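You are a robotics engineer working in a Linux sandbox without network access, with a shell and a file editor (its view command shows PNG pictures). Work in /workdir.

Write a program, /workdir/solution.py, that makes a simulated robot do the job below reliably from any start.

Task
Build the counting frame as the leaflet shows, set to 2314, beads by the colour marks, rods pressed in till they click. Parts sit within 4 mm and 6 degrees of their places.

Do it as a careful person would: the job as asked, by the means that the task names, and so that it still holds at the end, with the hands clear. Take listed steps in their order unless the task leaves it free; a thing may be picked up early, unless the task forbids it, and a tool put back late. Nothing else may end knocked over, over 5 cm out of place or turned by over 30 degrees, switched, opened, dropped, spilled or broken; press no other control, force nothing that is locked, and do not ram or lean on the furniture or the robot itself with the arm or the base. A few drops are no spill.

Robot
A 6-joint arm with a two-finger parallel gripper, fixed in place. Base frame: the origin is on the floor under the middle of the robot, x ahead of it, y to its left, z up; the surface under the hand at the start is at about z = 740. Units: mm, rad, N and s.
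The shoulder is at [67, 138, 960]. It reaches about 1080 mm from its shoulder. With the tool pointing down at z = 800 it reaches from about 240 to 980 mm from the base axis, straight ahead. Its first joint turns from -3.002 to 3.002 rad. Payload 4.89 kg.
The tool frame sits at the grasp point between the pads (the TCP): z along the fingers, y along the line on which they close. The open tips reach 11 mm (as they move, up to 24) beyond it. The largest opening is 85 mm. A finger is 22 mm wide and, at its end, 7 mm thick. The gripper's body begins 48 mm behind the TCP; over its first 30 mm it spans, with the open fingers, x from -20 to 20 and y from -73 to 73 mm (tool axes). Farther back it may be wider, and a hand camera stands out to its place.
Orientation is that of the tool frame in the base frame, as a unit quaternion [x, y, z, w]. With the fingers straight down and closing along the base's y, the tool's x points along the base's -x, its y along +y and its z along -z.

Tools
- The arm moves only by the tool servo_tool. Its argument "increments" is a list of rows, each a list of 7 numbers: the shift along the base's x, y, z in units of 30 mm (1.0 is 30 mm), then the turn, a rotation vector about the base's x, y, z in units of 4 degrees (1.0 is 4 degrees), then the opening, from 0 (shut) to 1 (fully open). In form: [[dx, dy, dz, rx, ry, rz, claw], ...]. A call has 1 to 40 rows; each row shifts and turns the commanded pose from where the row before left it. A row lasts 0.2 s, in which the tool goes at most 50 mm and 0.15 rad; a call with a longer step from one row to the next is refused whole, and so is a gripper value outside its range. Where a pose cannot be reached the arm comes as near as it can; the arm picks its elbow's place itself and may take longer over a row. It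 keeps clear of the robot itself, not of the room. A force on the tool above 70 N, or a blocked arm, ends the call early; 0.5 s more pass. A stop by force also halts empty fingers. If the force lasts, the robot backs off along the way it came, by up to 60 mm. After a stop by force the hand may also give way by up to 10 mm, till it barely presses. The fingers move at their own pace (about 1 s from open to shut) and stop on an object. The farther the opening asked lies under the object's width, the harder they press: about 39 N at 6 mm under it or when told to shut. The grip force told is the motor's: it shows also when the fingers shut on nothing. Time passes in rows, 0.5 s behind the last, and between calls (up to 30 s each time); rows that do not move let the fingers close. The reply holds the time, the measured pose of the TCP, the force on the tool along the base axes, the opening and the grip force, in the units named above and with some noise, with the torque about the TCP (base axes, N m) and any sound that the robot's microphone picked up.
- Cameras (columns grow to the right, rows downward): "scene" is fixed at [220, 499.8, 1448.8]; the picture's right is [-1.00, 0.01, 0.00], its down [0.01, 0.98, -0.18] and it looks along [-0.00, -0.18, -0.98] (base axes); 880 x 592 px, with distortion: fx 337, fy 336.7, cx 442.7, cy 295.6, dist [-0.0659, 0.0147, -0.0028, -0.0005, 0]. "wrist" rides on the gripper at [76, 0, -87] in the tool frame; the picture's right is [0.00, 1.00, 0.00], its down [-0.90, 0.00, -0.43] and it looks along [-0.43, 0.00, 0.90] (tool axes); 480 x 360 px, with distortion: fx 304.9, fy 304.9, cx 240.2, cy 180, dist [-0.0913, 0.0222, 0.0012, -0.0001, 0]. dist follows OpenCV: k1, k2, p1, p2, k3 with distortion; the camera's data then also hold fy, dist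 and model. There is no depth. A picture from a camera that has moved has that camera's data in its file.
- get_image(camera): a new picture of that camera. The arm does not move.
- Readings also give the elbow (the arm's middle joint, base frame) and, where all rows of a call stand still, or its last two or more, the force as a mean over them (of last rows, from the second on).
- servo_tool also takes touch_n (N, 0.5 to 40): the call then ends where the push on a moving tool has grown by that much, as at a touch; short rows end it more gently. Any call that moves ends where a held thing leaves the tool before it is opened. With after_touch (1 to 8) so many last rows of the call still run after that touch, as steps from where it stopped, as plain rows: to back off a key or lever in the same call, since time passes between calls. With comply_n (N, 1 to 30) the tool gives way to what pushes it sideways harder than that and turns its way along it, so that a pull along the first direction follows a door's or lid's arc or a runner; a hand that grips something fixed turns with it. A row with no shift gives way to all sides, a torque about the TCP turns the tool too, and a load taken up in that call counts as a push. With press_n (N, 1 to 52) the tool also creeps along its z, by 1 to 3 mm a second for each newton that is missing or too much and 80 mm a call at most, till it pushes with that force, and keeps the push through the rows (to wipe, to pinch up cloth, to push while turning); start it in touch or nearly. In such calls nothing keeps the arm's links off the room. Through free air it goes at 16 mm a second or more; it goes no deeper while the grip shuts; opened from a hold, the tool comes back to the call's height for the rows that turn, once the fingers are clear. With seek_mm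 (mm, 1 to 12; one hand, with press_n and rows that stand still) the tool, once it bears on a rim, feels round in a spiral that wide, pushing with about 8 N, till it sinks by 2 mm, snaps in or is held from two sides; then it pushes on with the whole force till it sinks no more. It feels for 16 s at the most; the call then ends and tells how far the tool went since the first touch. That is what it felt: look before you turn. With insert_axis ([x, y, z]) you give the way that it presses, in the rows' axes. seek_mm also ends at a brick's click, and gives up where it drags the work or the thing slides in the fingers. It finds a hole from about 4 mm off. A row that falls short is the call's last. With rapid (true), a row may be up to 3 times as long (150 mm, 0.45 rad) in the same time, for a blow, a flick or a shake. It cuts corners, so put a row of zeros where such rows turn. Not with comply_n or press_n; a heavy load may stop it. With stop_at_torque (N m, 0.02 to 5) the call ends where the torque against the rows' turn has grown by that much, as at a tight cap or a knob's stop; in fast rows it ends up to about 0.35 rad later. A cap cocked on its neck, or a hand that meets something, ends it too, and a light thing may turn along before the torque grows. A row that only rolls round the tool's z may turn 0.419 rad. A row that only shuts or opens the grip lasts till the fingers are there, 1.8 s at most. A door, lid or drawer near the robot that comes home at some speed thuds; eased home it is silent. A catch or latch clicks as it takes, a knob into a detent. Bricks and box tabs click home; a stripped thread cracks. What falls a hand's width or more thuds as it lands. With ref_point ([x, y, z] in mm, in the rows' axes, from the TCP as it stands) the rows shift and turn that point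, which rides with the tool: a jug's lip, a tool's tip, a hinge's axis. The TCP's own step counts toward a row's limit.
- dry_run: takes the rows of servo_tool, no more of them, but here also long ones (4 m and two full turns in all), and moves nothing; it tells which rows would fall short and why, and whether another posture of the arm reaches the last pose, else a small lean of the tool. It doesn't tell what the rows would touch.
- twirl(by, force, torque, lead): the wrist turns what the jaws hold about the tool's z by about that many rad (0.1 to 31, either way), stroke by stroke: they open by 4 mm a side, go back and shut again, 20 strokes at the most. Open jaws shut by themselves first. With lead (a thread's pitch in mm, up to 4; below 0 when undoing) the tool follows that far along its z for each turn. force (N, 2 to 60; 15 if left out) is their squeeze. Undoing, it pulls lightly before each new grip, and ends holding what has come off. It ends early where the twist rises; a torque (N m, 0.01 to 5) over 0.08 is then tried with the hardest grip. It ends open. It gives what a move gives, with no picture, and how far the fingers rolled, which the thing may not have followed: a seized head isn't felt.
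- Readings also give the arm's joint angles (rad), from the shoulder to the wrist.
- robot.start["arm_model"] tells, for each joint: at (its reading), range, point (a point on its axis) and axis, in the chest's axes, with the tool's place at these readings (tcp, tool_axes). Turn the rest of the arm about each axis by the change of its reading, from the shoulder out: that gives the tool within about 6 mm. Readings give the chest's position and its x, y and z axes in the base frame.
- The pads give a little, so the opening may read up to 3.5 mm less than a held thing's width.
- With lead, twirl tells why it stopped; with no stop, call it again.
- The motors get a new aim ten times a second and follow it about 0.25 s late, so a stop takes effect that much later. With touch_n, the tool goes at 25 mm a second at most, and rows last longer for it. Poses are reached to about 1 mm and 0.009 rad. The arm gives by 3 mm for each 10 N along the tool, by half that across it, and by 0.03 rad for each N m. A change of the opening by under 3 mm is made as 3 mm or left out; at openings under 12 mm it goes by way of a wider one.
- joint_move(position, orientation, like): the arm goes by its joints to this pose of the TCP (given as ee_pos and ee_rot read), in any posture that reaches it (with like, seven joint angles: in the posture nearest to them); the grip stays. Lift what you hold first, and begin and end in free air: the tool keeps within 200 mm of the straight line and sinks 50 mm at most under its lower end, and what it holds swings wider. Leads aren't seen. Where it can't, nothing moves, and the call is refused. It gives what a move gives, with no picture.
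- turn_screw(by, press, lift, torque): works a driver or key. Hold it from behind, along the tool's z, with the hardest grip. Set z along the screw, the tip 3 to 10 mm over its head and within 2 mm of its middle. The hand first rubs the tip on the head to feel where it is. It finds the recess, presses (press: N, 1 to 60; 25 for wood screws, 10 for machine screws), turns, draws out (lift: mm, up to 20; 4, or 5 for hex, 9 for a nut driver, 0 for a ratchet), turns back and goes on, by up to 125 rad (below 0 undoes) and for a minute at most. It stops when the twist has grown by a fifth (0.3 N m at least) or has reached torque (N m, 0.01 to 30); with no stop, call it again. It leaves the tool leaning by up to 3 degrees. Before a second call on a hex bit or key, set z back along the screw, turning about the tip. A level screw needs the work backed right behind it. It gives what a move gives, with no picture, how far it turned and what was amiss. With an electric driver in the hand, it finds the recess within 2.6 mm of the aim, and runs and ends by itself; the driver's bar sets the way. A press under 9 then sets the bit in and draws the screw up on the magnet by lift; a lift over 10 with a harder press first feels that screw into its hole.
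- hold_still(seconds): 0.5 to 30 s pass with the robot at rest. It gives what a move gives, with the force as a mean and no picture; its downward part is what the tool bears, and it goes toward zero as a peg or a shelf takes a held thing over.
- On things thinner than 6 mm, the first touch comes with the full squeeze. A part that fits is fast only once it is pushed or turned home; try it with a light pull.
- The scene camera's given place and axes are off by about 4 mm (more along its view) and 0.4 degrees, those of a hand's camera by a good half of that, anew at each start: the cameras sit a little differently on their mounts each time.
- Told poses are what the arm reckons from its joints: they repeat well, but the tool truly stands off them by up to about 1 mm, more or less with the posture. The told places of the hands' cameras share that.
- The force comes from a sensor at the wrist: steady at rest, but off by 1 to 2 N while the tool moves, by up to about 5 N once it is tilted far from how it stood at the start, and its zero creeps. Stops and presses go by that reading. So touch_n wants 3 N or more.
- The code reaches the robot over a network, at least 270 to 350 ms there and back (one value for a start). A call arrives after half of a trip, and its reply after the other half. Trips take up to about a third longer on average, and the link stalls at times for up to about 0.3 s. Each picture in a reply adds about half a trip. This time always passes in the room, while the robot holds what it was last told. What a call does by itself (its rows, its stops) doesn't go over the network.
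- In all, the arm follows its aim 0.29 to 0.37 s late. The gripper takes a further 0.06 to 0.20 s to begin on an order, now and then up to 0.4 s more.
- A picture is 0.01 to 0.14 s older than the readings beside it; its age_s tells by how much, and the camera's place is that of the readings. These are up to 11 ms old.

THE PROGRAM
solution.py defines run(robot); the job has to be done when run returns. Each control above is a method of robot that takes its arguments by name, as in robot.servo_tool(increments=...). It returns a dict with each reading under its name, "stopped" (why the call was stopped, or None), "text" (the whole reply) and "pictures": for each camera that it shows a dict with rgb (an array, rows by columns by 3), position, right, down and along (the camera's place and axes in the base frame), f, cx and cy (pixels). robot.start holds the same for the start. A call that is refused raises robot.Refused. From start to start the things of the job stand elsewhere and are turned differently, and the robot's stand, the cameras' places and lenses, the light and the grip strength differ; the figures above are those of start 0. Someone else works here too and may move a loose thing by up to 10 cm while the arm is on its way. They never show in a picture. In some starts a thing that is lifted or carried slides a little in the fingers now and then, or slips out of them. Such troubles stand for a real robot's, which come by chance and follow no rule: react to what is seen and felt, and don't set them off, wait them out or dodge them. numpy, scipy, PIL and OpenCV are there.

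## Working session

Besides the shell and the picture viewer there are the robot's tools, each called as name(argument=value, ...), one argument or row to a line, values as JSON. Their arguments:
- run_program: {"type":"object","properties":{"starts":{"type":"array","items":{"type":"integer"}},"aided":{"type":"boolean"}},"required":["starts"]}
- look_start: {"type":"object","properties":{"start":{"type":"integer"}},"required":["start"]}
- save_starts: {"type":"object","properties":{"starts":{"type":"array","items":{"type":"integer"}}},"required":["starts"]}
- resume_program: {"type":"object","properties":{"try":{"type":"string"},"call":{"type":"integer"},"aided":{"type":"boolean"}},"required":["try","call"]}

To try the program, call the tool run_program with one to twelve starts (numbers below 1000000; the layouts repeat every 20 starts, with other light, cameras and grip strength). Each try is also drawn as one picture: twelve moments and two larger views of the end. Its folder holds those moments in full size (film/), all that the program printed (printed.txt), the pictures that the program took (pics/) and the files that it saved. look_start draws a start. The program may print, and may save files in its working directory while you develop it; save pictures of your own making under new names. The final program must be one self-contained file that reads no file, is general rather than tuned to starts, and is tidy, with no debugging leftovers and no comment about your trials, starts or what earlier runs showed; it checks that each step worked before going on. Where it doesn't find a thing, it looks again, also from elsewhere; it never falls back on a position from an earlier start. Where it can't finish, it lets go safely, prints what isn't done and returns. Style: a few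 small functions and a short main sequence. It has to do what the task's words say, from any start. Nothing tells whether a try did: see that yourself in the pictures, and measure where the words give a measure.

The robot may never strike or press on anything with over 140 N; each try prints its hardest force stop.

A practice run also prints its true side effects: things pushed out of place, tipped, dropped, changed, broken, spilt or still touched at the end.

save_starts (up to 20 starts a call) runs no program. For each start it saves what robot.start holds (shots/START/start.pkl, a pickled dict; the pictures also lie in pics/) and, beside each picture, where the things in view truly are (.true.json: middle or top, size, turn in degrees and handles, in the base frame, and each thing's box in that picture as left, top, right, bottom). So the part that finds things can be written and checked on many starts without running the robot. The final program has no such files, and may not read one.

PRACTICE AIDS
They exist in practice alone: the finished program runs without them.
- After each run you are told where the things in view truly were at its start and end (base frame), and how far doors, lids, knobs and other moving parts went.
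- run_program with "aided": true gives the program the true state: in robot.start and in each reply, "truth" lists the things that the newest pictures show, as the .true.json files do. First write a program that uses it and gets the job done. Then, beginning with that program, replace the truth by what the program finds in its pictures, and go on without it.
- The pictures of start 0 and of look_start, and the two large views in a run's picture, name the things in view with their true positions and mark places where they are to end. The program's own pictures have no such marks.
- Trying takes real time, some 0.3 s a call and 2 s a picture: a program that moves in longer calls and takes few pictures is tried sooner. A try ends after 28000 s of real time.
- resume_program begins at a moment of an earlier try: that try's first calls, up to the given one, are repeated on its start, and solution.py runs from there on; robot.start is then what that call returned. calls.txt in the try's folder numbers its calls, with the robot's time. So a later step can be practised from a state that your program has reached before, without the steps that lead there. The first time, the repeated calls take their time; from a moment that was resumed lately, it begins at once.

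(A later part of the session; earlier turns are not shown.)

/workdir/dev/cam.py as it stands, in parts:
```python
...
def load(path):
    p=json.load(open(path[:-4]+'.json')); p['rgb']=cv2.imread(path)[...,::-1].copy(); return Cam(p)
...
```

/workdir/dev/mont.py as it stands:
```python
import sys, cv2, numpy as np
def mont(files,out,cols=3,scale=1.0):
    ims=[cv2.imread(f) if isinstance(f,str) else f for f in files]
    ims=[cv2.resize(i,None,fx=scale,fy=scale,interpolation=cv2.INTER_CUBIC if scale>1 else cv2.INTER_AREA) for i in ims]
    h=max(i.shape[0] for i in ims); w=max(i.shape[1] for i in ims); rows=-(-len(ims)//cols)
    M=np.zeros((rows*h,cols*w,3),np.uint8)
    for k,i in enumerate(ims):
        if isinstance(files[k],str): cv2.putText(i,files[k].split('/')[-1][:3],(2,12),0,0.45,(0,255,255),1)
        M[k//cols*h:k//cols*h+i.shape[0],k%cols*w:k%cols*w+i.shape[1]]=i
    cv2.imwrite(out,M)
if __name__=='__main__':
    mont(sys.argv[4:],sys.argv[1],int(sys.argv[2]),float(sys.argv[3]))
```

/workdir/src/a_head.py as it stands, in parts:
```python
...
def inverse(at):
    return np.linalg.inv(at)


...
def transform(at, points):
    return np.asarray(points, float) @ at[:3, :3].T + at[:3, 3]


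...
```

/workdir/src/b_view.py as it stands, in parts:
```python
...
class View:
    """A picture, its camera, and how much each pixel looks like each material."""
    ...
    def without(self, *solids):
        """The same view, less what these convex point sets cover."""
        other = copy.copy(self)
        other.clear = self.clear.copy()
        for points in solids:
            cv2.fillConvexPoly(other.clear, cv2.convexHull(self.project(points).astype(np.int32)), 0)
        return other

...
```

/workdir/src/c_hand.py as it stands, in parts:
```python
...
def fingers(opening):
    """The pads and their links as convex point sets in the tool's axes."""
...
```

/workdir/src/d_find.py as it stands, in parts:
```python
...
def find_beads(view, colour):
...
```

```bash
cd /workdir; cat src/c_hand.py src/d_find.py
```

```text
# ---------------------------------------------------------------- the arm

def hand(point, yaw, pitch=0.0):
    """The tool at a point, fingers down, facing yaw, with its tip leaning that way by pitch."""
    return pose(point, UP * yaw) @ pose(turn=(0, 180 - pitch, 0))


def backed(at, length):
    return at @ pose((0, 0, -length))


def tip_depth(opening):
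    """How far the fingertips reach beyond the TCP."""
    return np.interp(opening, (10, 24, 37, 50, 60, 85), (24.5, 24.1, 23, 21.1, 19, 11))


def fingers(opening):
    """The pads and their links as convex point sets in the tool's axes."""
    half, tip = opening / 2, tip_depth(opening)
    pad = np.vstack([box((-11.5, 11.5), (half, half + 8), (tip + 0.5,)),
                     box((-11.5, 11.5), (half, half + 16), (tip - 38,))])
    link = np.vstack([box((-9, 9), (half, half + 20), (tip - 36,)), box((-17, 17), (13, 70), (-60,))])
    return [part * (1, side, 1) for part in (pad, link) for side in (-1, 1)]


def reachable(at):
    """Whether upper arm and forearm reach this pose of the tool with some bend left."""
    wrist = backed(at, 242)[:3, 3] - SHOULDER_AXIS
    out = np.sqrt(max(wrist[:2] @ wrist[:2] - 134 ** 2, 1))
    bearing = np.arctan2(wrist[1], wrist[0]) - np.arctan2(134, out)
    lean = np.arctan2(at[:2, 2] @ (np.cos(bearing), np.sin(bearing)), -at[2, 2])
    return np.hypot(out - 100 * np.cos(lean), wrist[2] - 100 * np.sin(lean)) < 800


def within_reach(at):
    """The same place, with the tool leaning outward as far as the arm needs."""
    side = unit(np.cross(at[:3, 3], UP))
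    leaning = (placed(pose(turn=side * lean) @ at, at[:3, 3]) for lean in range(0, 46, 2))
    return next(filter(reachable, leaning), at)


def rows_between(start, goal, step):
    """Increments along a straight line, turning by way of the middle of the wrist's range."""
    neutral = Rotation.from_matrix(hand(goal[:3, 3], heading(goal[:3, 3]))[:3, :3])
    a, b = ((Rotation.from_matrix(at[:3, :3]) * neutral.inv()).as_rotvec() for at in (start, goal))
    count = int(max(distance(start, goal) / step, np.linalg.norm(b - a) / 0.12)) + 1
    turns = Rotation.from_rotvec(np.linspace(a, b, count + 1))
    shifts = np.tile((goal - start)[:3, 3] / count, (count, 1))
    return np.hstack([shifts / 30, (turns[1:] * turns[:-1].inv()).as_rotvec(degrees=True) / 4])


class Arm:
    """The arm with its gripper and wrist camera."""

    def __init__(self, robot):
        self.robot = robot
        self.opening = min(robot.start["width"], 85.0)
        self.held = None                        # pose of the held part in the tool's axes
        self.clicked = False
        self.cast, self.mount, self.drift = None, np.eye(4), np.zeros(3)
        self.note(robot.start)

    def note(self, reply):
        self.tool = pose(reply["ee_pos"], Rotation.from_quat(reply["ee_rot"]).as_rotvec(degrees=True))
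        self.width, self.force = reply["width"], np.array(reply["force"])
        self.clicked |= bool(re.search("heard.*(snap|click)", reply["text"]))

    def send(self, rows, **options):
        """Run rows; tells whether they were stopped."""
        increments = [[*map(float, row), self.opening / 85] for row in rows]
        reply = self.robot.servo_tool(increments=increments, **options)
        self.note(reply)
        if self.held is not None and (self.width < 4 or "left the tool" in reply["text"]):
            self.held = None
            raise Dropped("the part slipped out of the fingers")
        return bool(reply["stopped"])

    def move(self, goal, step=35.0, **options):
        rows = rows_between(self.tool, goal, step)
        return any(self.send(rows[first:first + 40], **options) for first in range(0, len(rows), 40))

    def settle(self, goal):
        """Come down to a pose in short moves, each correcting what the last one left."""
        for height in (8, 4, 2, 0):
            self.move(raised(goal, height), 20)
            if height < 8 and np.linalg.norm((self.tool - goal)[:2, 3]) < 0.35:
                break

    def feel(self, goal, step=4.0, force=4.0):
        """Go slowly until something is touched; gives the length of the way that is left."""
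        self.move(goal, step, touch_n=force)
        return distance(self.tool, goal)

    def press(self, force):
        self.send(np.zeros((6, 6)), press_n=force)

    def grip(self, opening):
        self.held, self.opening = None, opening
        self.send(np.zeros((2, 6)))

    def travel(self, goal, hang=30.0):
        """Go up, over the rods, and down; hang is how far things reach below the TCP."""
        height = BASE_Z + ROD_TOP + 25 + hang
        for at in (self.tool, goal):
            if at[2, 3] < height - 3:
                self.move(within_reach(raised(at, height - at[2, 3])))
        self.move(within_reach(goal))

    def look(self):
        picture = self.robot.get_image(camera="wrist")["pictures"]["wrist"]
        view = View(picture, self.tool[:3, 3], 420, self.cast, self.mount, self.drift)
        return view.without(*(transform(self.tool, part) for part in fingers(self.width)))


# ---------------------------------------------------------------- finding the parts

def disc(radius):
    size = 2 * int(radius / PLAN_STEP) + 1
    return cv2.getStructuringElement(cv2.MORPH_ELLIPSE, (size, size))


def outlines(mask, gap):
    """The outer outlines in a mask, with gaps of this width bridged."""
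    closed = cv2.morphologyEx(mask, cv2.MORPH_CLOSE, disc(gap / 2))
    return cv2.findContours(closed, cv2.RETR_EXTERNAL, cv2.CHAIN_APPROX_NONE)[0]


def patches(view, name, z, gap=0):
    """Each patch of a material at height z: its pose (x along it), its length and its width."""
    points, mask = view.plan(name, z)
    for outline in outlines(mask, gap):
        centre, (a, b), turn = cv2.minAreaRect(outline)
        at = pose(points[0, 0] + np.append(centre, 0) * PLAN_STEP, UP * (turn + 90 * (b > a)))
        yield at, (max(a, b) + 1) * PLAN_STEP, (min(a, b) + 1) * PLAN_STEP


def best_fit(view, shape, guesses, spread, enough=0.85, reach=8.0):
    """Try guesses until one fits well; gives the best pose and its share."""
    best = None, -1.0
    for guess in guesses:
        at, share = fit(view, shape, guess, spread, reach)
        if share > best[1] + 0.04:
            best = at, share
        if best[1] > enough:
            break
    return best


def distinct(poses, apart):
    kept = []
    for at in poses:
        if all(distance(at, other) > apart for other in kept):
            kept.append(at)
    return kept


def find_frames(view):
    """Likely poses of the base, the best first, from pairs of its colour marks."""
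    marks = [(x, at[:3, 3]) for colour, x in HOLES.items()
             for at, length, width in patches(view, colour, BASE_Z) if 25 < length < 75 and width < 45]
    scored = []
    for (x, p), (x2, p2) in itertools.combinations(marks, 2):
        if x2 > x and abs(np.linalg.norm(p2 - p) - (x2 - x)) < 15:
            at = pose((p + p2) / 2, UP * heading(p2 - p)) @ pose((-(x + x2) / 2, -MARK_Y, 0))
            score = sum(view.shows(c, transform(at, box((h - 15, h, h + 15), (MARK_Y,), (0,))))
                        for c, h in HOLES.items())
            wood = view.shows("wood", transform(at, box((-120, -62, 0, 62, 120), (-12, 10, 30), (0,))))
            scored.append((score * wood, at))
    return distinct([at for score, at in sorted(scored, key=lambda s: -s[0]) if score > 0.8], 30)


def find_beads(view, colour):
    points, mask = view.plan(colour, BOARD_Z + 9)
    filled = cv2.drawContours(np.zeros_like(mask), outlines(mask, 5), -1, 1, cv2.FILLED)
    depth = cv2.GaussianBlur(cv2.distanceTransform(filled, cv2.DIST_L2, 5), (0, 0), 1) * PLAN_STEP
    peaks = (depth == cv2.dilate(depth, disc(14))) & (depth > 6) & (depth < 30)
    beads = []
    for at in distinct([pose(p) for p in points[peaks]], 14):
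        tipped = [at @ pose(UP * 10, 90 * np.array([np.cos(t), np.sin(t), 0])) for t in np.radians((0, 45, 90, 135))]
        bead, share = best_fit(view, BEAD[colour], [at] + tipped, (10, 10, 8, 12, 12, 0), 0.7)
        if share > 0.62 and TABLE_Z - 10 < bead[2, 3] < BASE_Z + 35:
            beads.append(bead)
    return distinct(beads, 15)


def find_holders(view):
    for at, length, width in patches(view, "brown", BOARD_Z + HOLDER_HEIGHT, 16):
        if width > 70 and length < 150:
            guesses = [at @ pose(turn=UP * turn) for turn in (0, 20, -20, 45)]
            holder, share = max((best_fit(view, shape, guesses, (10, 10, 1, 0, 0, 10), 0.7, 14)
                                 for shape in (HOLDER_TOP, HOLDER)), key=lambda result: result[1])
            if share > 0.5:
                yield holder


def find_standing_rods(view):
    rods = []
    for holder in find_holders(view):
        for slot in box((-26, 26), (-26, 26), (43,)):
            at = holder @ pose(slot)
            if min(view.shows("wood", transform(at, box((0,), (0,), (z, z + 4, z + 8)))) for z in (-38, 0, 52)) > 0.5:
                rod, share = fit(view, ROD, at, (1, 1, 1, 0.5, 0.5, 0), 4)
                if share > 0.4:
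                    rods.append(rod)
    return rods


def find_lying_rods(view):
    rods = []
    for at, length, width in patches(view, "wood", BOARD_Z + 5):
        if 100 < length < 160 and width < 20:
            rod, share = fit(view, ROD, at @ pose(turn=(0, 90, 0)), (5, 5, 10, 5, 5, 0))
            if share > 0.6:
                rods.append(rod)
    return rods


def find_bars(view):
    bars = []
    for at, length, width in patches(view, "wood", BOARD_Z + 9):
        if 190 < length < 270 and 15 < width < 50:
            bar, share = fit(view, BAR, at, (10, 10, 3, 0, 2, 5))
            if share > 0.6:
                bars.append(bar)
    return bars


def count_beads(view, frame, colour):
    """How many beads are on a rod, by how high their colour reaches behind it."""
    hole = transform(frame, (HOLES[colour], 0, 0))
    behind = pose(hole, UP * heading(hole - view.camera[:3, 3]))
    tops = [transform(behind, box((10,), (-9, 9), (BEAD_HEIGHT * n,))) for n in range(1, 6)]
    return sum(view.shows(colour, top) > 0.5 for top in tops)
```

```bash
cd /workdir; cat src/e_grasp.py src/f_work.py
```

```text
# ---------------------------------------------------------------- choosing a grasp

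def settled(bead, view):
    """A bead's pose with its z upward; one that lies flat is put level on what it lies on.

    Gloss on its rim makes a bead seem smaller, so a little lower, than it is."""
    if bead[2, 2] < 0:
        bead = bead @ pose(turn=(180, 0, 0))
    if angle(bead[:3, 2], UP) > 6:
        return bead
    gaps = np.array([TABLE_Z, BOARD_Z, BASE_Z]) + BEAD_HEIGHT / 2 - bead[2, 3]
    gap = next((gap for gap in gaps if -2 < gap < 10), 0)
    sight = view.camera[:3, 3] - bead[:3, 3]
    return pose(bead[:3, 3] + sight * gap / sight[2], UP * heading(bead[:3, 0]))


def pinch(part, width, skew):
    """The tool on a bead or the bar, as low as the fingertips can go, pitched by skew."""
    edge = np.clip(11 * np.tan(np.radians(skew)), -11, 11)
    lift = 1.5 + (11 - abs(edge)) * abs(np.sin(np.radians(skew)))
    return part @ hand((0, 0, lift - BEAD_HEIGHT / 2), 0, skew) @ pose((-edge, 0, -tip_depth(width)))


def bead_grasps(bead):
    """Ways to take a bead: its pose turned to the hand, the tool's pose, and a cost."""
    tilt, slope = angle(bead[:3, 2], UP), heading(bead[:3, 2])
    sides = [(slope, tilt), (slope + 180, -tilt)] if tilt > 6 else [(yaw, 0) for yaw in range(0, 360, 15)]
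    for yaw, lean in sides:
        part = pose(bead[:3, 3], UP * yaw) @ pose(turn=(0, lean, 0))
        if tilt > 55:
            yield part, backed(hand(bead[:3, 3], yaw), 12), 0
            continue
        for skew in range(-30, 31, 5):
            yield part, pinch(part, 37, skew), 0.2 * abs(skew) + 6 * (abs(skew) > MOST_SKEW)


def rod_grasps(rod):
    for yaw in range(0, 360, 15):
        part = pose(rod[:3, 3], UP * yaw)
        for skew in range(0, 16, 3):
            yield part, part @ hand((0, 0, ROD_LENGTH / 2 - 24), 0, skew), 0.2 * skew


def bar_grasps(bar):
    """The bar is taken off its middle, so that the camera sees its near end."""
    for part in (bar, bar @ pose(turn=UP * 180)):
        yield part, pinch(part @ pose((-40, 0, 0)), 24, 0), 0


def clutter(view):
    """Points on whatever shows on the table; broad things are taken to be tall as well."""
    points, mask = view.plan("thing", BOARD_Z + BEAD_HEIGHT)
    low, broad = (cv2.morphologyEx(mask, cv2.MORPH_OPEN, disc(r)) > 0 for r in (3, 30))
    return np.vstack([points[low][::3], points[broad][::7] + UP * 50])


def crowding(tool, opening, obstacles):
    """How far obstacles reach into the room that the hand needs on its way down to a pose."""
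    x, y, z = transform(inverse(tool), obstacles).T
    tip = tip_depth(opening)
    room = [(-11, 11, opening / 2 + 8, tip, 8), (-13, 13, opening / 2 + 26, tip - 34, 6),
            (-20, 20, 73, -48, 10), (-50, 100, 45, -66, 10)]
    gaps = [np.max([x0 - x, x - x1, abs(y) - wide, z - deep], axis=0).min(initial=99) - margin
            for x0, x1, wide, deep, margin in room]
    return -np.minimum(gaps, 0).sum()


def choose_grasp(grasps, opening, obstacles, facing, blocked):
    """The cheapest grasp that is in reach and has room; blocked ones are tried last."""
    def cost(grasp):
        _, tool, own = grasp
        yaw = heading(tool[:3, 1]) - 90
        tried = sum(distance(tool, b) < 25 and abs(tool[:3, 1] @ b[:3, 1]) > 0.8 for b in blocked)
        return own + 0.02 * abs(wrapped(yaw - facing)) + crowding(tool, opening, obstacles) + 12 * tried

    usable = [g for g in grasps if reachable(g[1]) and reachable(backed(g[1], APPROACH))
              and abs(wrapped(heading(g[1][:3, 1]) - 90 - heading(g[1][:3, 3]))) < 150]
    if not usable:
        raise Retry("the part is out of reach")
    return min(usable, key=cost)[:2]


# ---------------------------------------------------------------- the work on the table

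class Work:
    """What is known of the frame and of the loose parts, and the ways to find and fetch them."""

    def __init__(self, arm):
        self.arm, self.frame = arm, None
        self.stacks = {}                        # beads on each rod that stands
        self.leads = {kind: [] for kind in SHAPES}
        self.blocked = []

    @property
    def facing(self):
        return heading(self.frame[:3, 1])

    def at(self, x, y, z, turn=0.0):
        return self.frame @ pose((x, y, z), UP * (90 + turn))

    def view_from(self, x, y, z, turn=0.0, pitch=0.0):
        self.arm.travel(self.at(x, y, z, turn) @ hand((0, 0, 0), 0, pitch), self.hang)
        return self.arm.look()

    @property
    def hang(self):
        return 30.0 if self.arm.held is None else 30.0 + 2.1 * max(self.arm.held[2, 3] - 20, 0) + 40 * (self.arm.held[2, 3] > 32)

    def columns(self):
        """The rods that stand and the beads on them, as convex point sets."""
        solids = []
        for colour, count in self.stacks.items():
            hole = self.frame @ pose((HOLES[colour], 0, 0))
            solids.append(transform(hole, rings(*((7, z) for z in range(0, 111, 10)))))
            if count:
                solids.append(transform(hole, rings(*((21, z) for z in range(0, 18 * count + 1, 9)))))
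        return solids

    def track_frame(self, view):
        frame, share = fit(view.without(*self.columns()), BASE, self.frame, (4, 4, 0.1, 0, 0, 1))
        if share > 0.55:
            self.frame = frame
        return share > 0.55

    def find_frame(self, views):
        """Find the base in these views or from other places, and measure it from above."""
        start = placed(self.arm.tool, self.arm.tool[:3, 3] * (1, 1, 0) + UP * 1090)
        around = (self.look_from(hand(transform(pose(turn=UP * turn), start[:3, 3]), heading(start[:3, 3]) + turn))
                  for turn in (0, 25, 50, -25, -50))
        for view in itertools.chain(views, around):
            for self.frame in find_frames(view)[:2]:
                above = self.view_from(0, -20, 200)
                for self.frame in find_frames(above)[:1]:
                    if self.track_frame(above) and self.track_frame(above):
                        return above
        raise GiveUp("the base is nowhere to be seen")

    def look_from(self, at):
        self.arm.travel(at, self.hang)
        return self.arm.look()

    def calibrate(self):
        arm, views, offsets = self.arm, [], []
        for spot in ((0, 0, 170), (0, -40, 110, 0, 20), (0, 0, 90, 90), (0, 0, 80), (0, 0, 90, -90), (0, 30, 120, 0, -20)):
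            arm.move(within_reach(self.at(*spot[:4]) @ hand((0, 0, 0), 0, *spot[4:])))
            views.append(arm.look())
            offsets.append(views[-1].told[:3, 3] - transform(arm.tool, CAMERA_IN_TOOL))
        result = calibrate(views, self.frame)
        if result is None or result[2] > 0.45:
            raise Retry("the views of the base disagree")
        arm.mount, arm.drift = result[0], np.mean(offsets, axis=0)
        self.frame = pose(-arm.drift) @ result[1]

    def loose(self, view, kind):
        """The loose parts of a kind that a view shows around the frame."""
        view = view.without(*self.columns())
        if kind in BEADS:
            beads = find_beads(view.without(*(transform(self.frame, m) for m, _ in MARKS)), kind)
            parts = [settled(bead, view) for bead in beads]
        elif kind == "rod":
            parts = find_standing_rods(view)
        else:
            parts = find_bars(view.without(transform(self.frame, BASE_BLOCK)))
        return [at for at in parts if np.all(abs(transform(inverse(self.frame), at[:3, 3])[:2] - (0, -110)) < (560, 300))]

    def survey(self, spots):
        if self.arm.held is None:
            self.arm.opening = 85.0
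        found = {kind: [] for kind in SHAPES}
        for x, y in spots:
            view = self.view_from(x, y, 300)
            for kind in SHAPES:
                found[kind] += self.loose(view, kind)
        self.leads = {kind: sorted(distinct(parts, 22), key=lambda at: np.linalg.norm(at[:2, 3]))
                      for kind, parts in found.items()}

    def locate(self, kind):
        """Find a part of this kind and look at it from above: gives it, its like, and the view."""
        for spots in ((), *SURVEYS):
            if spots:
                self.survey(spots)
            leads = self.leads[kind]
            for _ in range(12):
                if not leads:
                    break
                lead = leads.pop(0)
                x, y, _ = transform(inverse(self.frame), lead[:3, 3])
                view = self.view_from(x, y - 25, 190)
                parts = sorted(self.loose(view, kind), key=lambda at: distance(at, lead))
                if parts:
                    leads[:] = distinct([parts[0]] + leads, 22)
                    if np.linalg.norm((parts[0] - lead)[:2, 3]) < 40:
                        return parts[0], parts[1:], view
        raise Retry("no such part is in sight")

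    def fetch(self, kind):
        """Grip a part, after a last look at it from close by."""
        arm, shape, (narrowest, widest, opening) = self.arm, SHAPES[kind], GRIPS.get(kind, GRIPS["bead"])
        part, others, view = self.locate(kind)
        own = transform(part, shape[0][0] * 1.0) 
        base = transform(self.frame, BASE_BLOCK)
        obstacles = np.vstack([clutter(view.without(base, transform(part, shape[0][0] + 2 * np.sign(shape[0][0])))),
                               transform(self.frame, box(range(-135, 136, 10), range(-47, 48, 10), (0,))),
                               *self.columns(), *(transform(at, shape[0][0]) for at in others)])
        obstacles = obstacles[obstacles[:, 2] > own[:, 2].min() + 4]
        grasps = {"rod": rod_grasps, "bar": bar_grasps}.get(kind, bead_grasps)(part)
        part, tool = choose_grasp(grasps, opening, obstacles, self.facing, self.blocked)
        held = inverse(tool) @ part
        arm.opening = opening
        arm.travel(backed(tool, APPROACH))
        view = arm.look()
        seen, share = fit(view, shape, part, LOOSE_SPREAD.get(kind, LOOSE_SPREAD["bead"]))
        if share < 0.4 or np.linalg.norm((seen - part)[:2, 3]) > 8:
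            raise Retry("the part has moved")
        tool = (settled(seen, view) if kind in BEADS else seen) @ inverse(held)
        left = arm.feel(tool, 5, 5)
        if left > (7 if any(distance(tool, other) < 25 for other in self.blocked) else 3):
            self.blocked.append(tool)
            arm.move(backed(tool, APPROACH))
            raise Retry("something is in the fingers' way")
        if left > 2:
            arm.move(backed(arm.tool, 3))
        arm.grip(0)
        if not 4 < arm.width < widest:
            arm.grip(opening)
            arm.move(backed(tool, APPROACH))
            raise Retry("the fingers missed the part")
        arm.held = held
        self.leads[kind].pop(0)
        arm.move(within_reach(raised(tool, 35)), 15)

    def measure(self, kind, spot):
        """Hold the part at a spot by the frame and measure both; tells whether the part fits its shape."""
        arm = self.arm
        view = self.look_from(spot @ inverse(arm.held))
        shape = [(transform(arm.held, points), name) for points, name in SHAPES[kind]]
        slides = [arm.tool @ pose((0, 0, drop), (0, turn, 0)) for drop, turn in SLIDES.get(kind, SLIDES["bead"])]
        tool, share = best_fit(view, shape, slides, (2, 0.5, 4, 0.7, 5, 0.5), 0.8)
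        if share > ENOUGH.get(kind, ENOUGH["bead"]):
            arm.held = inverse(arm.tool) @ tool @ arm.held
        if not self.track_frame(view.without(transform(tool, shape[0][0]))):
            self.find_frame([view])
            raise Retry("the base has moved")
        return share > ENOUGH.get(kind, ENOUGH["bead"])

    def lower(self, goal, gap, short):
        """Feel the held part down from gap above its goal, trying beside it where it meets a rim."""
        arm = self.arm
        for x, y in ((0, 0), (1.5, 0), (-1.5, 0), (0, 1.5), (0, -1.5), (3, 0), (-3, 0)):
            tool = goal @ pose((x, y, 0)) @ inverse(arm.held)
            arm.settle(raised(tool, gap))
            if arm.feel(tool, 3) < short or arm.feel(tool, 1.5, 9) < short:
                return
        arm.move(raised(tool, gap + 15))
        raise Retry("the part does not go in")

    def put_down(self, pitch=0.0):
        """Lay the held part on a free place in front of the base."""
        arm = self.arm
        things = clutter(self.view_from(0, -90, 260))[:, :2]
        spots = transform(self.frame, box(range(-240, 241, 15), range(-150, -79, 10), (-BASE_HEIGHT,)))
        spot = max(spots, key=lambda p: np.linalg.norm(things - p[:2], axis=1).min(initial=45) - 0.02 * np.linalg.norm(p))
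        tool = backed(hand(spot, self.facing, pitch), 20)
        arm.travel(raised(tool, self.hang + 15), self.hang)
        arm.feel(tool)
        arm.move(raised(arm.tool, 2))
        arm.grip(min(arm.width + 20, 85))
        arm.move(backed(arm.tool, APPROACH))
        return pose(spot)
```

```bash
cd /workdir; cat src/g_job.py dev/dbg.py dev/build.sh dev/t.py
```

```text
# ---------------------------------------------------------------- the steps

def tap(work, x, height, force):
    """Press down on the frame with closed fingers; gives the height above the base that was met."""
    arm = work.arm
    tool = backed(work.at(x, 0, height, -90) @ hand((0, 0, 0), 0), tip_depth(0))
    arm.opening = 0.0
    arm.travel(raised(tool, 30))
    arm.settle(raised(tool, 22))
    met = None
    if arm.feel(raised(tool, -6), 2) > 1.5:
        arm.press(force)
        met = arm.tool[2, 3] - tip_depth(0) - work.frame[2, 3]
    arm.move(raised(tool, 30))
    return met


def set_rod(work, colour):
    arm, x = work.arm, HOLES[colour]
    if arm.held is None:
        work.fetch("rod")
    if not work.measure("rod", work.at(x, MARK_Y - 9, ROD_LENGTH / 2 + 22)):
        raise Retry("the rod cannot be made out in the fingers")
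    arm.clicked = False
    work.lower(work.at(x, 0, ROD_TOP - ROD_LENGTH / 2 - 3), HOLE_DEPTH + 9, 12)
    arm.press(16)
    arm.grip(GRIPS["rod"][2])
    arm.move(raised(arm.tool, 65))
    work.stacks[colour] = 0
    for force in (20, 30):
        if not arm.clicked:
            tap(work, x, ROD_TOP, force)


def count_stack(work, colour):
    work.arm.opening = 85.0
    view = work.view_from(HOLES[colour] / 2, -55, 185)
    if not work.track_frame(view):
        work.find_frame([view])
        raise Retry("the base has moved")
    work.stacks[colour] = count_beads(view, work.frame, colour)
    return work.stacks[colour]


def thread_bead(work, colour, number):
    arm, x = work.arm, HOLES[colour]
    turn = 90 * np.sign(x)
    if arm.held is None:
        work.fetch(colour)
    skew = angle(arm.held[:3, 2], -UP)
    if skew > MOST_SKEW + 5 or arm.width < 33 or not work.measure(colour, work.at(x, STAGE_Y, ROD_TOP + 30, turn)):
        work.leads[colour].insert(0, work.put_down(-35 if skew > 55 else 0))
        raise Retry("the bead sat crooked in the fingers")
    height = max(ROD_TOP - 57, BEAD_HEIGHT * (number - 0.5) + 3)
    work.lower(work.at(x, 0, height, turn), ROD_TOP + 15 - height, ROD_TOP - 15 - height)
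    arm.grip(GRIPS["bead"][2])


def add_bead(work, colour, number):
    try:
        thread_bead(work, colour, number)
    except Dropped:
        work.leads[colour].insert(0, placed(work.arm.tool, (*work.arm.tool[:2, 3], BOARD_Z)))
    if count_stack(work, colour) < number:
        raise Retry("the bead is not on its rod")


def set_bar(work):
    arm = work.arm
    if arm.held is None:
        work.fetch("bar")
    turn = 90 * np.sign(wrapped(heading(arm.tool[:3, 1]) - 90 - work.facing))
    if not work.measure("bar", work.at(0, STAGE_Y, ROD_TOP + 30, turn)):
        raise Retry("the bar cannot be made out in the fingers")
    seat = ROD_TOP - BAR_HOLE_DEPTH + 9
    work.lower(work.at(0, 0, seat - 2, turn), BAR_HOLE_DEPTH + 8, 6)
    arm.grip(GRIPS["bar"][2])
    arm.move(raised(arm.tool, 50))
    heights = [tap(work, x, seat + 9, 6) for x in (-78, 78)]
    if any(height is None or abs(height - seat - 9) > 3 for height in heights):
        raise Retry("the bar is not down on the rods")


def find_base(work):
    robot, arm = work.arm.robot, work.arm
    views = [View(picture, arm.tool[:3, 3], 800) for picture in robot.start["pictures"].values()]
    arm.cast = work.find_frame(views).cast
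    work.calibrate()


def persevere(step, work, *arguments):
    for _ in range(ATTEMPTS):
        try:
            return step(work, *arguments)
        except Retry as trouble:
            reason = trouble
    raise GiveUp(reason)


def run(robot):
    work = Work(Arm(robot))
    steps = [("finding the base", find_base)]
    steps += [(f"the {colour} rod", set_rod, colour) for colour in HOLES]
    steps += [(f"{colour} bead {n + 1}", add_bead, colour, n + 1) for colour in BEADS for n in range(BEADS[colour])]
    steps += [("the top bar", set_bar)]
    try:
        while steps:
            persevere(steps[0][1], work, *steps[0][2:])
            steps.pop(0)
    except GiveUp as reason:
        print(f"Stopped, as {reason}. Not done: {', '.join(step[0] for step in steps)}.")
        if work.arm.held is not None:
            work.put_down()
    if work.frame is not None:
        work.arm.travel(work.at(0, -140, 260) @ hand((0, 0, 0), 0))


# ======== development logging (not part of the final program)
import pickle, traceback, time as _time
np.set_printoptions(precision=2, suppress=True, linewidth=200)
_LOG = open("log.txt", "w"); _S = {"n": 0, "o": None, "calls": 0, "ev": []}
def _log(*a): print(f"[{_S['calls']} {_S['o']['clock'] if _S['o'] else 0:.0f}]", *a, file=_LOG, flush=True)
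def _rv(T): return Rotation.from_matrix(T[:3, :3]).as_rotvec(degrees=True)
def _p(T): return f"{T[:3, 3]} {_rv(T)}"
_SKIP = ('clock','ee_pos','ee_rot','force','wrist_torque','width','grip_force','joint angles','elbow','chest position','chest axes',"joints allow a turn about the tool's z of",'mean force')
class _Robot:
    def __init__(s, r): s.r = r; s.start = r.start; _S["o"] = r.start
    def __getattr__(s, n): return getattr(s.r, n)
    def servo_tool(s, **k):
        o = s.r.servo_tool(**k); _S["o"] = o; _S["calls"] += 1
        extra = [l for l in o['text'].split('\n') if l.split(':')[0] not in _SKIP]
        if extra or len(k) > 1: _log("   servo", {a: b for a, b in k.items() if a != "increments"}, np.array(o["ee_pos"]), "F", o["force"], "w", o["width"], str(extra)[:150])
        if "thud" in o["text"]: _S["ev"].append(f"thud@{_S['calls']}")
        return o
    def get_image(s, **k):
        _S["calls"] += 1; _S["pic"] = s.r.get_image(**k); return _S["pic"]
_look = Arm.look
def look(self):
    v = _look(self); _S["n"] += 1
    pic = dict(_S["pic"]["pictures"]["wrist"]); del pic["rgb"]
    cv2.imwrite(f"v{_S['calls']:03d}.png", _S["pic"]["pictures"]["wrist"]["rgb"][..., ::-1])
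    pickle.dump(dict(pic=pic, tool=self.tool, width=self.width, cast=self.cast, mount=self.mount, drift=self.drift, held=self.held, frame=_S["work"].frame, stacks=dict(_S["work"].stacks), truth=_S["pic"].get("truth")), open(f"v{_S['calls']:03d}.pkl", "wb"))
    return v
Arm.look = look
def _wrap(owner, name, show=lambda r, *a: ""):
    f = getattr(owner, name) if owner else globals()[name]
    def g(*a, **k):
        try: r = f(*a, **k)
        except (Retry, GiveUp) as e:
            _log(name, [x for x in a if isinstance(x, (str, int))], "RAISED", repr(e))
            if owner is None and name in _STEPS: _S["ev"].append(f"{name}{[x for x in a if isinstance(x, (str, int))]}@{_S['calls']}:{e}")
            raise
        _log(name, [x for x in a if isinstance(x, (str, int))], show(r, *a)); return r
    setattr(owner, name, g) if owner else globals().__setitem__(name, g)
_STEPS = ("set_rod", "add_bead", "set_bar", "find_base")
for _n in _STEPS: _wrap(None, _n)
_wrap(None, "tap", lambda r, *a: r)
_wrap(None, "calibrate", lambda r, *a: r and f"{_p(r[0])} {_p(r[1])} {r[2]:.2f}")
_wrap(None, "count_stack", lambda r, *a: r)
_wrap(None, "choose_grasp", lambda r, g, o, obs, *a: f"part {_p(r[0])} yaw {heading(r[1][:3,1])-90:.0f} held {_p(inverse(r[1]) @ r[0] @ pose(turn=(0,180,0)))} crowd {crowding(r[1], o, obs):.1f}")
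_wrap(Work, "survey", lambda r, w, *a: {k: [tuple(transform(inverse(w.frame), p[:3, 3]).round().astype(int).tolist()) for p in v] for k, v in w.leads.items()})
_wrap(Work, "fetch", lambda r, w, *a: w.arm.width)
_wrap(Work, "find_frame", lambda r, w, *a: _p(w.frame))
_wrap(Work, "put_down")
_wrap(Work, "measure", lambda r, w, *a: f"{r} held {_p(w.arm.held @ pose(turn=(0,180,0)))} frame {_p(w.frame)}")
_wrap(Arm, "settle", lambda r, a, g: f"err {(a.tool - g)[:3, 3]} {angle(a.tool[:3,2], g[:3,2]):.2f}")
_wrap(Arm, "feel", lambda r, a, g, *_: f"left {r:.1f} err {(a.tool - g)[:3, 3]}")
_fit = fit
def fit(*a, **k):
    r = _fit(*a, **k); c = traceback.extract_stack(limit=3)
    if c[1].name in ("fetch", "track_frame") or c[0].name == "measure": _log("   fit", c[1].name, f"share {r[1]:.2f} moved", _p(inverse(a[2]) @ r[0]))
    return r
_init = Work.__init__
def _winit(self, *a): _init(self, *a); _S["work"] = self
Work.__init__ = _winit
_run = run
def run(robot):
    try: _run(_Robot(robot))
    except Exception: print(traceback.format_exc()[-700:])
    print("calls", _S["calls"], "t", _S["o"]["clock"], "events", _S["ev"])
#!/bin/sh
cd /workdir; cat src/*.py > solution.py; [ "$1" = final ] || cat dev/dbg.py >> solution.py; python3 -m py_compile solution.py && wc -l solution.py
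import sys,glob,pickle; sys.path.insert(0,'dev')
for f in sorted(glob.glob('src/*.py')): exec(compile(open(f).read(),f,'exec'))
from mont import mont
np.set_printoptions(precision=2,suppress=True,linewidth=220)
def pk(run,pat): return [pickle.load(open(f,'rb')) for f in sorted(glob.glob(f'runs/{run}/d*_{pat}.pkl'))]
def tool(o): return pose(o['ee_pos'],Rotation.from_quat(o['ee_rot']).as_rotvec(degrees=True))
def rv(T): return Rotation.from_matrix(T[:3,:3]).as_rotvec(degrees=True)
def truth(o,n): return [t for t in o['truth'] if t['name']==n]
def draw(view,items,crop=None,size=400,gam=.7):
    im=(255*np.clip(view.rgb/1.2,0,1)**gam).astype(np.uint8)[...,::-1].copy(); im[view.clear<.5]//=2
    x0,y0,k=0,0,1
    if crop is not None:
        cx,cy,w=crop; x0,y0=int(cx-w),int(cy-w); k=size/(2*w); im=cv2.warpAffine(im,np.array([[k,0,-x0*k],[0,k,-y0*k]]),(size,size),flags=cv2.INTER_CUBIC)
    for shape,at in items:
        p,px,n,f=match(view,shape,at,2)
        for q,e,ok in zip(view.project(transform(at,p)),px,f):
            cv2.circle(im,tuple(((q-(x0,y0))*k).round().astype(int).tolist()),1 if k>1 else 0,(255,255,0) if ok and np.linalg.norm(q-e)<1.2 else (255,0,255),-1)
    return im

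import os,time
CAL=pickle.load(open('dev/cal.pkl','rb'))
def colour_at(v,p):
    c=v.project(transform(pose(p),rings((11,9))))
    return max(BEADS,key=lambda n:sample(v.like[n],c).mean())
def drift(s):
    return np.mean([o['pictures']['wrist']['position']-transform(tool(o),(75.7,0,-86.7)) for o in pk(f'007_start{s}','cal')],0)
DR={s:drift(s) for s in CAL}
def vw(s,o):
    v=View(o['pictures']['wrist'],o['ee_pos'],420,CAL[s][2],CAL[s][0],DR[s])
    return v.without(*[transform(tool(o),p) for p in fingers(o['width'])])
def tr(s,t): return t['centre']+CAL[s][3]-DR[s]
def nearest(o,n,p): return min(truth(o,n),key=lambda t:np.linalg.norm(np.array(t['centre'])-p))
def fr(s): return pose(-DR[s])@CAL[s][1]
```

```bash
cd /workdir/runs/009_start2; ls | head -100 | tr '\n' ' '; awk -F'[][ ]' '$2>=180' log.txt | cut -c1-260 | head -150
```

```text
calls.txt film film.png log.txt pics printed.txt solution.py v002.pkl v002.png v004.pkl v004.png v006.pkl v006.png v008.pkl v008.png v010.pkl v010.png v012.pkl v012.png v014.pkl v014.png v017.pkl v017.png v019.pkl v019.png v021.pkl v021.png v023.pkl v023.png v026.pkl v026.png v033.pkl v033.png v044.pkl v044.png v047.pkl v047.png v054.pkl v054.png v063.pkl v063.png v066.pkl v066.png v073.pkl v073.png v084.pkl v084.png v087.pkl v087.png v094.pkl v094.png v105.pkl v105.png v108.pkl v108.png v115.pkl v115.png v122.pkl v122.png v124.pkl v124.png v127.pkl v127.png v134.pkl v134.png v142.pkl v142.png v144.pkl v144.png v147.pkl v147.png v154.pkl v154.png v163.pkl v163.png v165.pkl v165.png v168.pkl v168.png v175.pkl v175.png v184.pkl v184.png v186.pkl v186.png v189.pkl v189.png v196.pkl v196.png v198.pkl v198.png v200.pkl v200.png v203.pkl v203.png v210.pkl v210.png v219.pkl v219.png v221.pkl [180 338]    servo {'touch_n': 4.0} [568.1 613.4 850.1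] F [0.0, -0.5, 0.8] w 36.0 []
[180 338] feel [3] left 0.6 err [-0.29  0.47  0.27]
[184 345]    fit track_frame share 0.98 moved [ 0.01  0.07 -0.01] [-0.    0.   -0.01]
[184 345] count_stack ['yellow'] 2
[184 345] add_bead ['yellow', 2] 
[186 349] choose_grasp [] part [822.97 300.1  749.  ] [ 0.  0. 45.] yaw 45 held [-0.  -0.  15.5] [0. 0. 0.] crowd -0.0
[189 353]    fit fetch share 0.97 moved [-0.74  0.17 -0.42] [-0.61 -0.12  0.  ]
[190 356]    servo {'touch_n': 5} [822.6 299.9 764.9] F [0.0, -0.6, 0.2] w 52.4 []
[190 356] feel [5, 5] left 0.7 err [0.42 0.34 0.4 ]
[192 360] fetch ['yellow'] 37.7
[194 364]    servo {} [701.5 397.5 945.1] F [0.3, -1.1, -0.3] w 0.0 ['stopped in row 6: the held thing left the tool; the commanded pose is now the measured one']
[194 364] measure ['yellow'] RAISED Dropped('the part slipped out of the fingers')
[196 367]    fit track_frame share 0.98 moved [0.07 0.41 0.  ] [-0.  0. -0.]
[196 367] count_stack ['yellow'] 2
[196 367] add_bead ['yellow', 3] RAISED Retry('the bead is not on its rod')
[200 372] choose_grasp [] part [747.05 362.36 749.27] [ 2.98 -6.26 50.84] yaw 51 held [-0.   0.  15.5] [-0.  0.  0.] crowd -0.0
[203 376]    fit fetch share 0.89 moved [-1.95  0.25  7.2 ] [-0.48  7.45 -0.  ]
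[204 379]    servo {'touch_n': 5} [744.5 360.4 772.4] F [-0.2, -0.9, 0.3] w 52.4 []
[204 379] feel [5, 5] left 0.5 err [-0.26  0.45 -0.1 ]
[206 383] fetch ['yellow'] 37.7
[210 390]    fit best_fit share 0.87 moved [ 0.4   0.4  -0.08] [-0.19  1.15  0.  ]
[210 390]    fit track_frame share 1.00 moved [-0.15 -0.24  0.01] [-0.   -0.   -0.01]
[210 390] measure ['yellow'] True held [ 0.72  0.46 15.42] [-0.19  1.15  0.  ] frame [590.09 591.36 779.7 ] [ -0.     0.   -44.88]
[214 396] settle [] err [ 0.77 -0.16  0.07] 0.19
[215 402]    servo {'touch_n': 4.0} [567.9 612.5 847.4] F [0.2, -0.6, 0.3] w 37.7 []
[215 402] feel [3] left 0.8 err [-0.23 -0.16 -0.73]
[219 409]    fit track_frame share 0.98 moved [0.25 0.12 0.  ] [-0.  0. -0.]
[219 409] count_stack ['yellow'] 3
[219 409] add_bead ['yellow', 3] 
[221 413] choose_grasp [] part [916.09 354.26 749.  ] [ 0.  0. 45.] yaw 45 held [ 0.38 -0.   16.4 ] [0. 5. 0.] crowd -0.0
[224 417]    fit fetch share 0.99 moved [-0.45  0.41 -0.12] [ 0.04  0.31 -0.  ]
[225 421]    servo {'touch_n': 5} [914.  353.7 765. ] F [0.1, -0.6, 0.5] w 52.4 []
[225 421] feel [5, 5] left 0.8 err [-0.7   0.25 -0.37]
[227 425] fetch ['green'] 36.0
[229 429]    servo {} [744.  427.2 944.8] F [0.2, -0.3, 0.0] w 0.0 ['heard: thud', 'stopped in row 7: the held thing left the tool; the commanded pose is now the measured one']
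[229 429] measure ['green'] RAISED Dropped('the part slipped out of the fingers')
[231 432]    fit track_frame share 0.99 moved [-0.08 -0.12  0.01] [-0.    0.   -0.01]
[231 432] count_stack ['green'] 0
[231 432] add_bead ['green', 1] RAISED Retry('the bead is not on its rod')
[235 438] choose_grasp [] RAISED Retry('the part is out of reach')
[235 438] fetch ['green'] RAISED Retry('the part is out of reach')
[235 438] add_bead ['green', 1] RAISED Retry('the part is out of reach')
[237 440] choose_grasp [] RAISED Retry('the part is out of reach')
[237 440] fetch ['green'] RAISED Retry('the part is out of reach')
[237 440] add_bead ['green', 1] RAISED Retry('the part is out of reach')
[239 442] choose_grasp [] RAISED Retry('the part is out of reach')
[239 442] fetch ['green'] RAISED Retry('the part is out of reach')
[239 442] add_bead ['green', 1] RAISED Retry('the part is out of reach')
[241 444] choose_grasp [] RAISED Retry('the part is out of reach')
[241 444] fetch ['green'] RAISED Retry('the part is out of reach')
[241 444] add_bead ['green', 1] RAISED Retry('the part is out of reach')
[243 445] choose_grasp [] RAISED Retry('the part is out of reach')
[243 445] fetch ['green'] RAISED Retry('the part is out of reach')
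[243 445] add_bead ['green', 1] RAISED Retry('the part is out of reach')
[245 447] choose_grasp [] RAISED Retry('the part is out of reach')
[245 447] fetch ['green'] RAISED Retry('the part is out of reach')
[245 447] add_bead ['green', 1] RAISED Retry('the part is out of reach')
[247 449] choose_grasp [] RAISED Retry('the part is out of reach')
[247 449] fetch ['green'] RAISED Retry('the part is out of reach')
[247 449] add_bead ['green', 1] RAISED Retry('the part is out of reach')
```

```bash
cd /workdir/runs/009_start2; ls v2[2-4]*.png | tr '\n' ' '; cd /workdir; python3 dev/mont.py /tmp/m.png 2 1 runs/009_start2/v231.png runs/009_start2/v233.png runs/009_start2/v235.png runs/009_start2/v237.png; cat runs/009_start2/printed.txt | tail -5; ls runs/009_start2/film runs/009_start2/pics | head -40
```

```text
v221.png v224.png v231.png v233.png v235.png v237.png v239.png v241.png v243.png v245.png v247.png Stopped, as the part is out of reach. Not done: green bead 1, blue bead 1, blue bead 2, blue bead 3, blue bead 4, the top bar.
calls 248 t 453.8 events ["add_bead['yellow', 3]@196:the bead is not on its rod", 'thud@229', "add_bead['green', 1]@231:the bead is not on its rod", "add_bead['green', 1]@235:the part is out of reach", "add_bead['green', 1]@237:the part is out of reach", "add_bead['green', 1]@239:the part is out of reach", "add_bead['green', 1]@241:the part is out of reach", "add_bead['green', 1]@243:the part is out of reach", "add_bead['green', 1]@245:the part is out of reach", "add_bead['green', 1]@247:the part is out of reach"]
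runs/009_start2/film:
00_0s.png
01_28s.png
02_56s.png
03_76s.png
04_99s.png
05_127s.png
06_159s.png
07_199s.png
08_257s.png
09_303s.png
10_376s.png
11_454s.png

runs/009_start2/pics:
000_scene.json
000_scene.png
000_wrist.json
000_wrist.png
002_wrist.json
002_wrist.png
005_wrist.json
005_wrist.png
007_wrist.json
007_wrist.png
010_wrist.json
010_wrist.png
012_wrist.json
012_wrist.png
015_wrist.json
015_wrist.png
017_wrist.json
017_wrist.png
021_wrist.json
021_wrist.png
024_wrist.json
024_wrist.png
026_wrist.json
026_wrist.png
029_wrist.json
```

View /tmp/m.png

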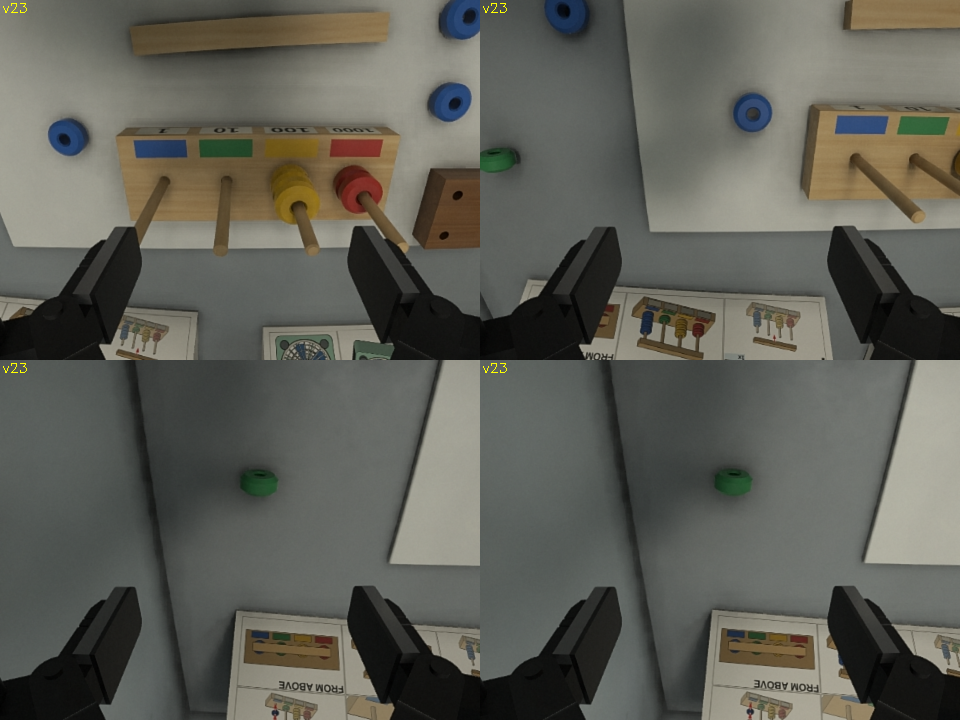

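```bash
cd /workdir; cat > dev/u.py <<'EOF'
exec(open('dev/t.py').read())
def lv(run,n):
    d=pickle.load(open(f'runs/{run}/v{n:03d}.pkl','rb')); pic=dict(d['pic']); pic['rgb']=cv2.imread(f'runs/{run}/v{n:03d}.png')[...,::-1].copy()
    v=View(pic,d['tool'][:3,3],420,d['cast'],d['mount'],d['drift'])
    return v.without(*[transform(d['tool'],p) for p in fingers(d['width'])]),d
def P(T): return f"{T[:3,3]} z{T[:3,2]}"
EOF
cat > /tmp/a.py <<'EOF'
exec(open('dev/u.py').read())
for n in (233,235,237):
    v,d=lv('009_start2',n)
    for b in find_beads(v,'green'): print(n,P(b),transform(inverse(d['frame']),b[:3,3]))
EOF
python3 /tmp/a.py
for s in 1 3 4 5 6 7 8 9 10 11 12; do echo "== $s"; grep -E "RAISED|thud|left the tool" runs/009_start$s/log.txt | cut -c1-220; done
```

```text
233 [936.08 260.74 751.95] z[0.33 0.79 0.51] [478.28   9.98 -27.76]
233 [591.77 536.8  790.78] z[0.7  0.65 0.29] [ 39.53 -37.46  11.07]
235 [931.83 264.02 752.  ] z[0.58 0.49 0.65] [472.96   9.31 -27.71]
237 [932.11 263.88 751.41] z[0.57 0.49 0.66] [473.25   9.41 -28.29]
== 1
== 3
[193 368]    servo {} [762.5 203.2 944.6] F [0.7, -1.4, 0.6] w 0.0 ['heard: thud', 'stopped in row 5: the held thing left the tool; the commanded pose is now the measured one']
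[193 368] measure ['yellow'] RAISED Dropped('the part slipped out of the fingers')
[195 372] add_bead ['yellow', 3] RAISED Retry('the bead is not on its rod')
== 4
[302 571] fetch ['blue'] RAISED Retry("something is in the fingers' way")
[302 571] add_bead ['blue', 3] RAISED Retry("something is in the fingers' way")
== 5
== 6
[192 351] fetch ['yellow'] RAISED Retry('the part has moved')
[192 351] add_bead ['yellow', 3] RAISED Retry('the part has moved')
== 7
[150 262]    servo {} [464.2 456.1 946. ] F [0.3, 0.3, 0.3] w 34.9 ['heard: thud']
[151 263]    servo {} [464.7 455.8 942.9] F [-0.6, 1.0, 0.4] w 0.0 ['stopped in row 1: the held thing left the tool; the commanded pose is now the measured one']
[151 263] measure ['red'] RAISED Dropped('the part slipped out of the fingers')
[153 266] add_bead ['red', 2] RAISED Retry('the bead is not on its rod')
== 8
[190 347] fetch ['yellow'] RAISED Retry('the part has moved')
[190 347] add_bead ['yellow', 3] RAISED Retry('the part has moved')
== 9
[134 239]    servo {} [806.6 389.9 944.7] F [0.7, -0.6, -0.5] w 23.6 ['heard: thud', 'stopped in row 4: the held thing left the tool; the commanded pose is now the measured one']
[134 239] measure ['red'] RAISED Dropped('the part slipped out of the fingers')
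[136 242] add_bead ['red', 2] RAISED Retry('the bead is not on its rod')
== 10
[356 652]    servo {} [464.7 521.1 944.9] F [0.6, 0.0, -0.3] w 0.0 ['heard: thud', 'stopped in row 4: the held thing left the tool; the commanded pose is now the measured one']
[356 652] measure ['bar'] RAISED Dropped('the part slipped out of the fingers')
[356 652] set_bar [] RAISED Dropped('the part slipped out of the fingers')
== 11
[262 488] fetch ['blue'] RAISED Retry('the part has moved')
[262 488] add_bead ['blue', 1] RAISED Retry('the part has moved')
== 12
```

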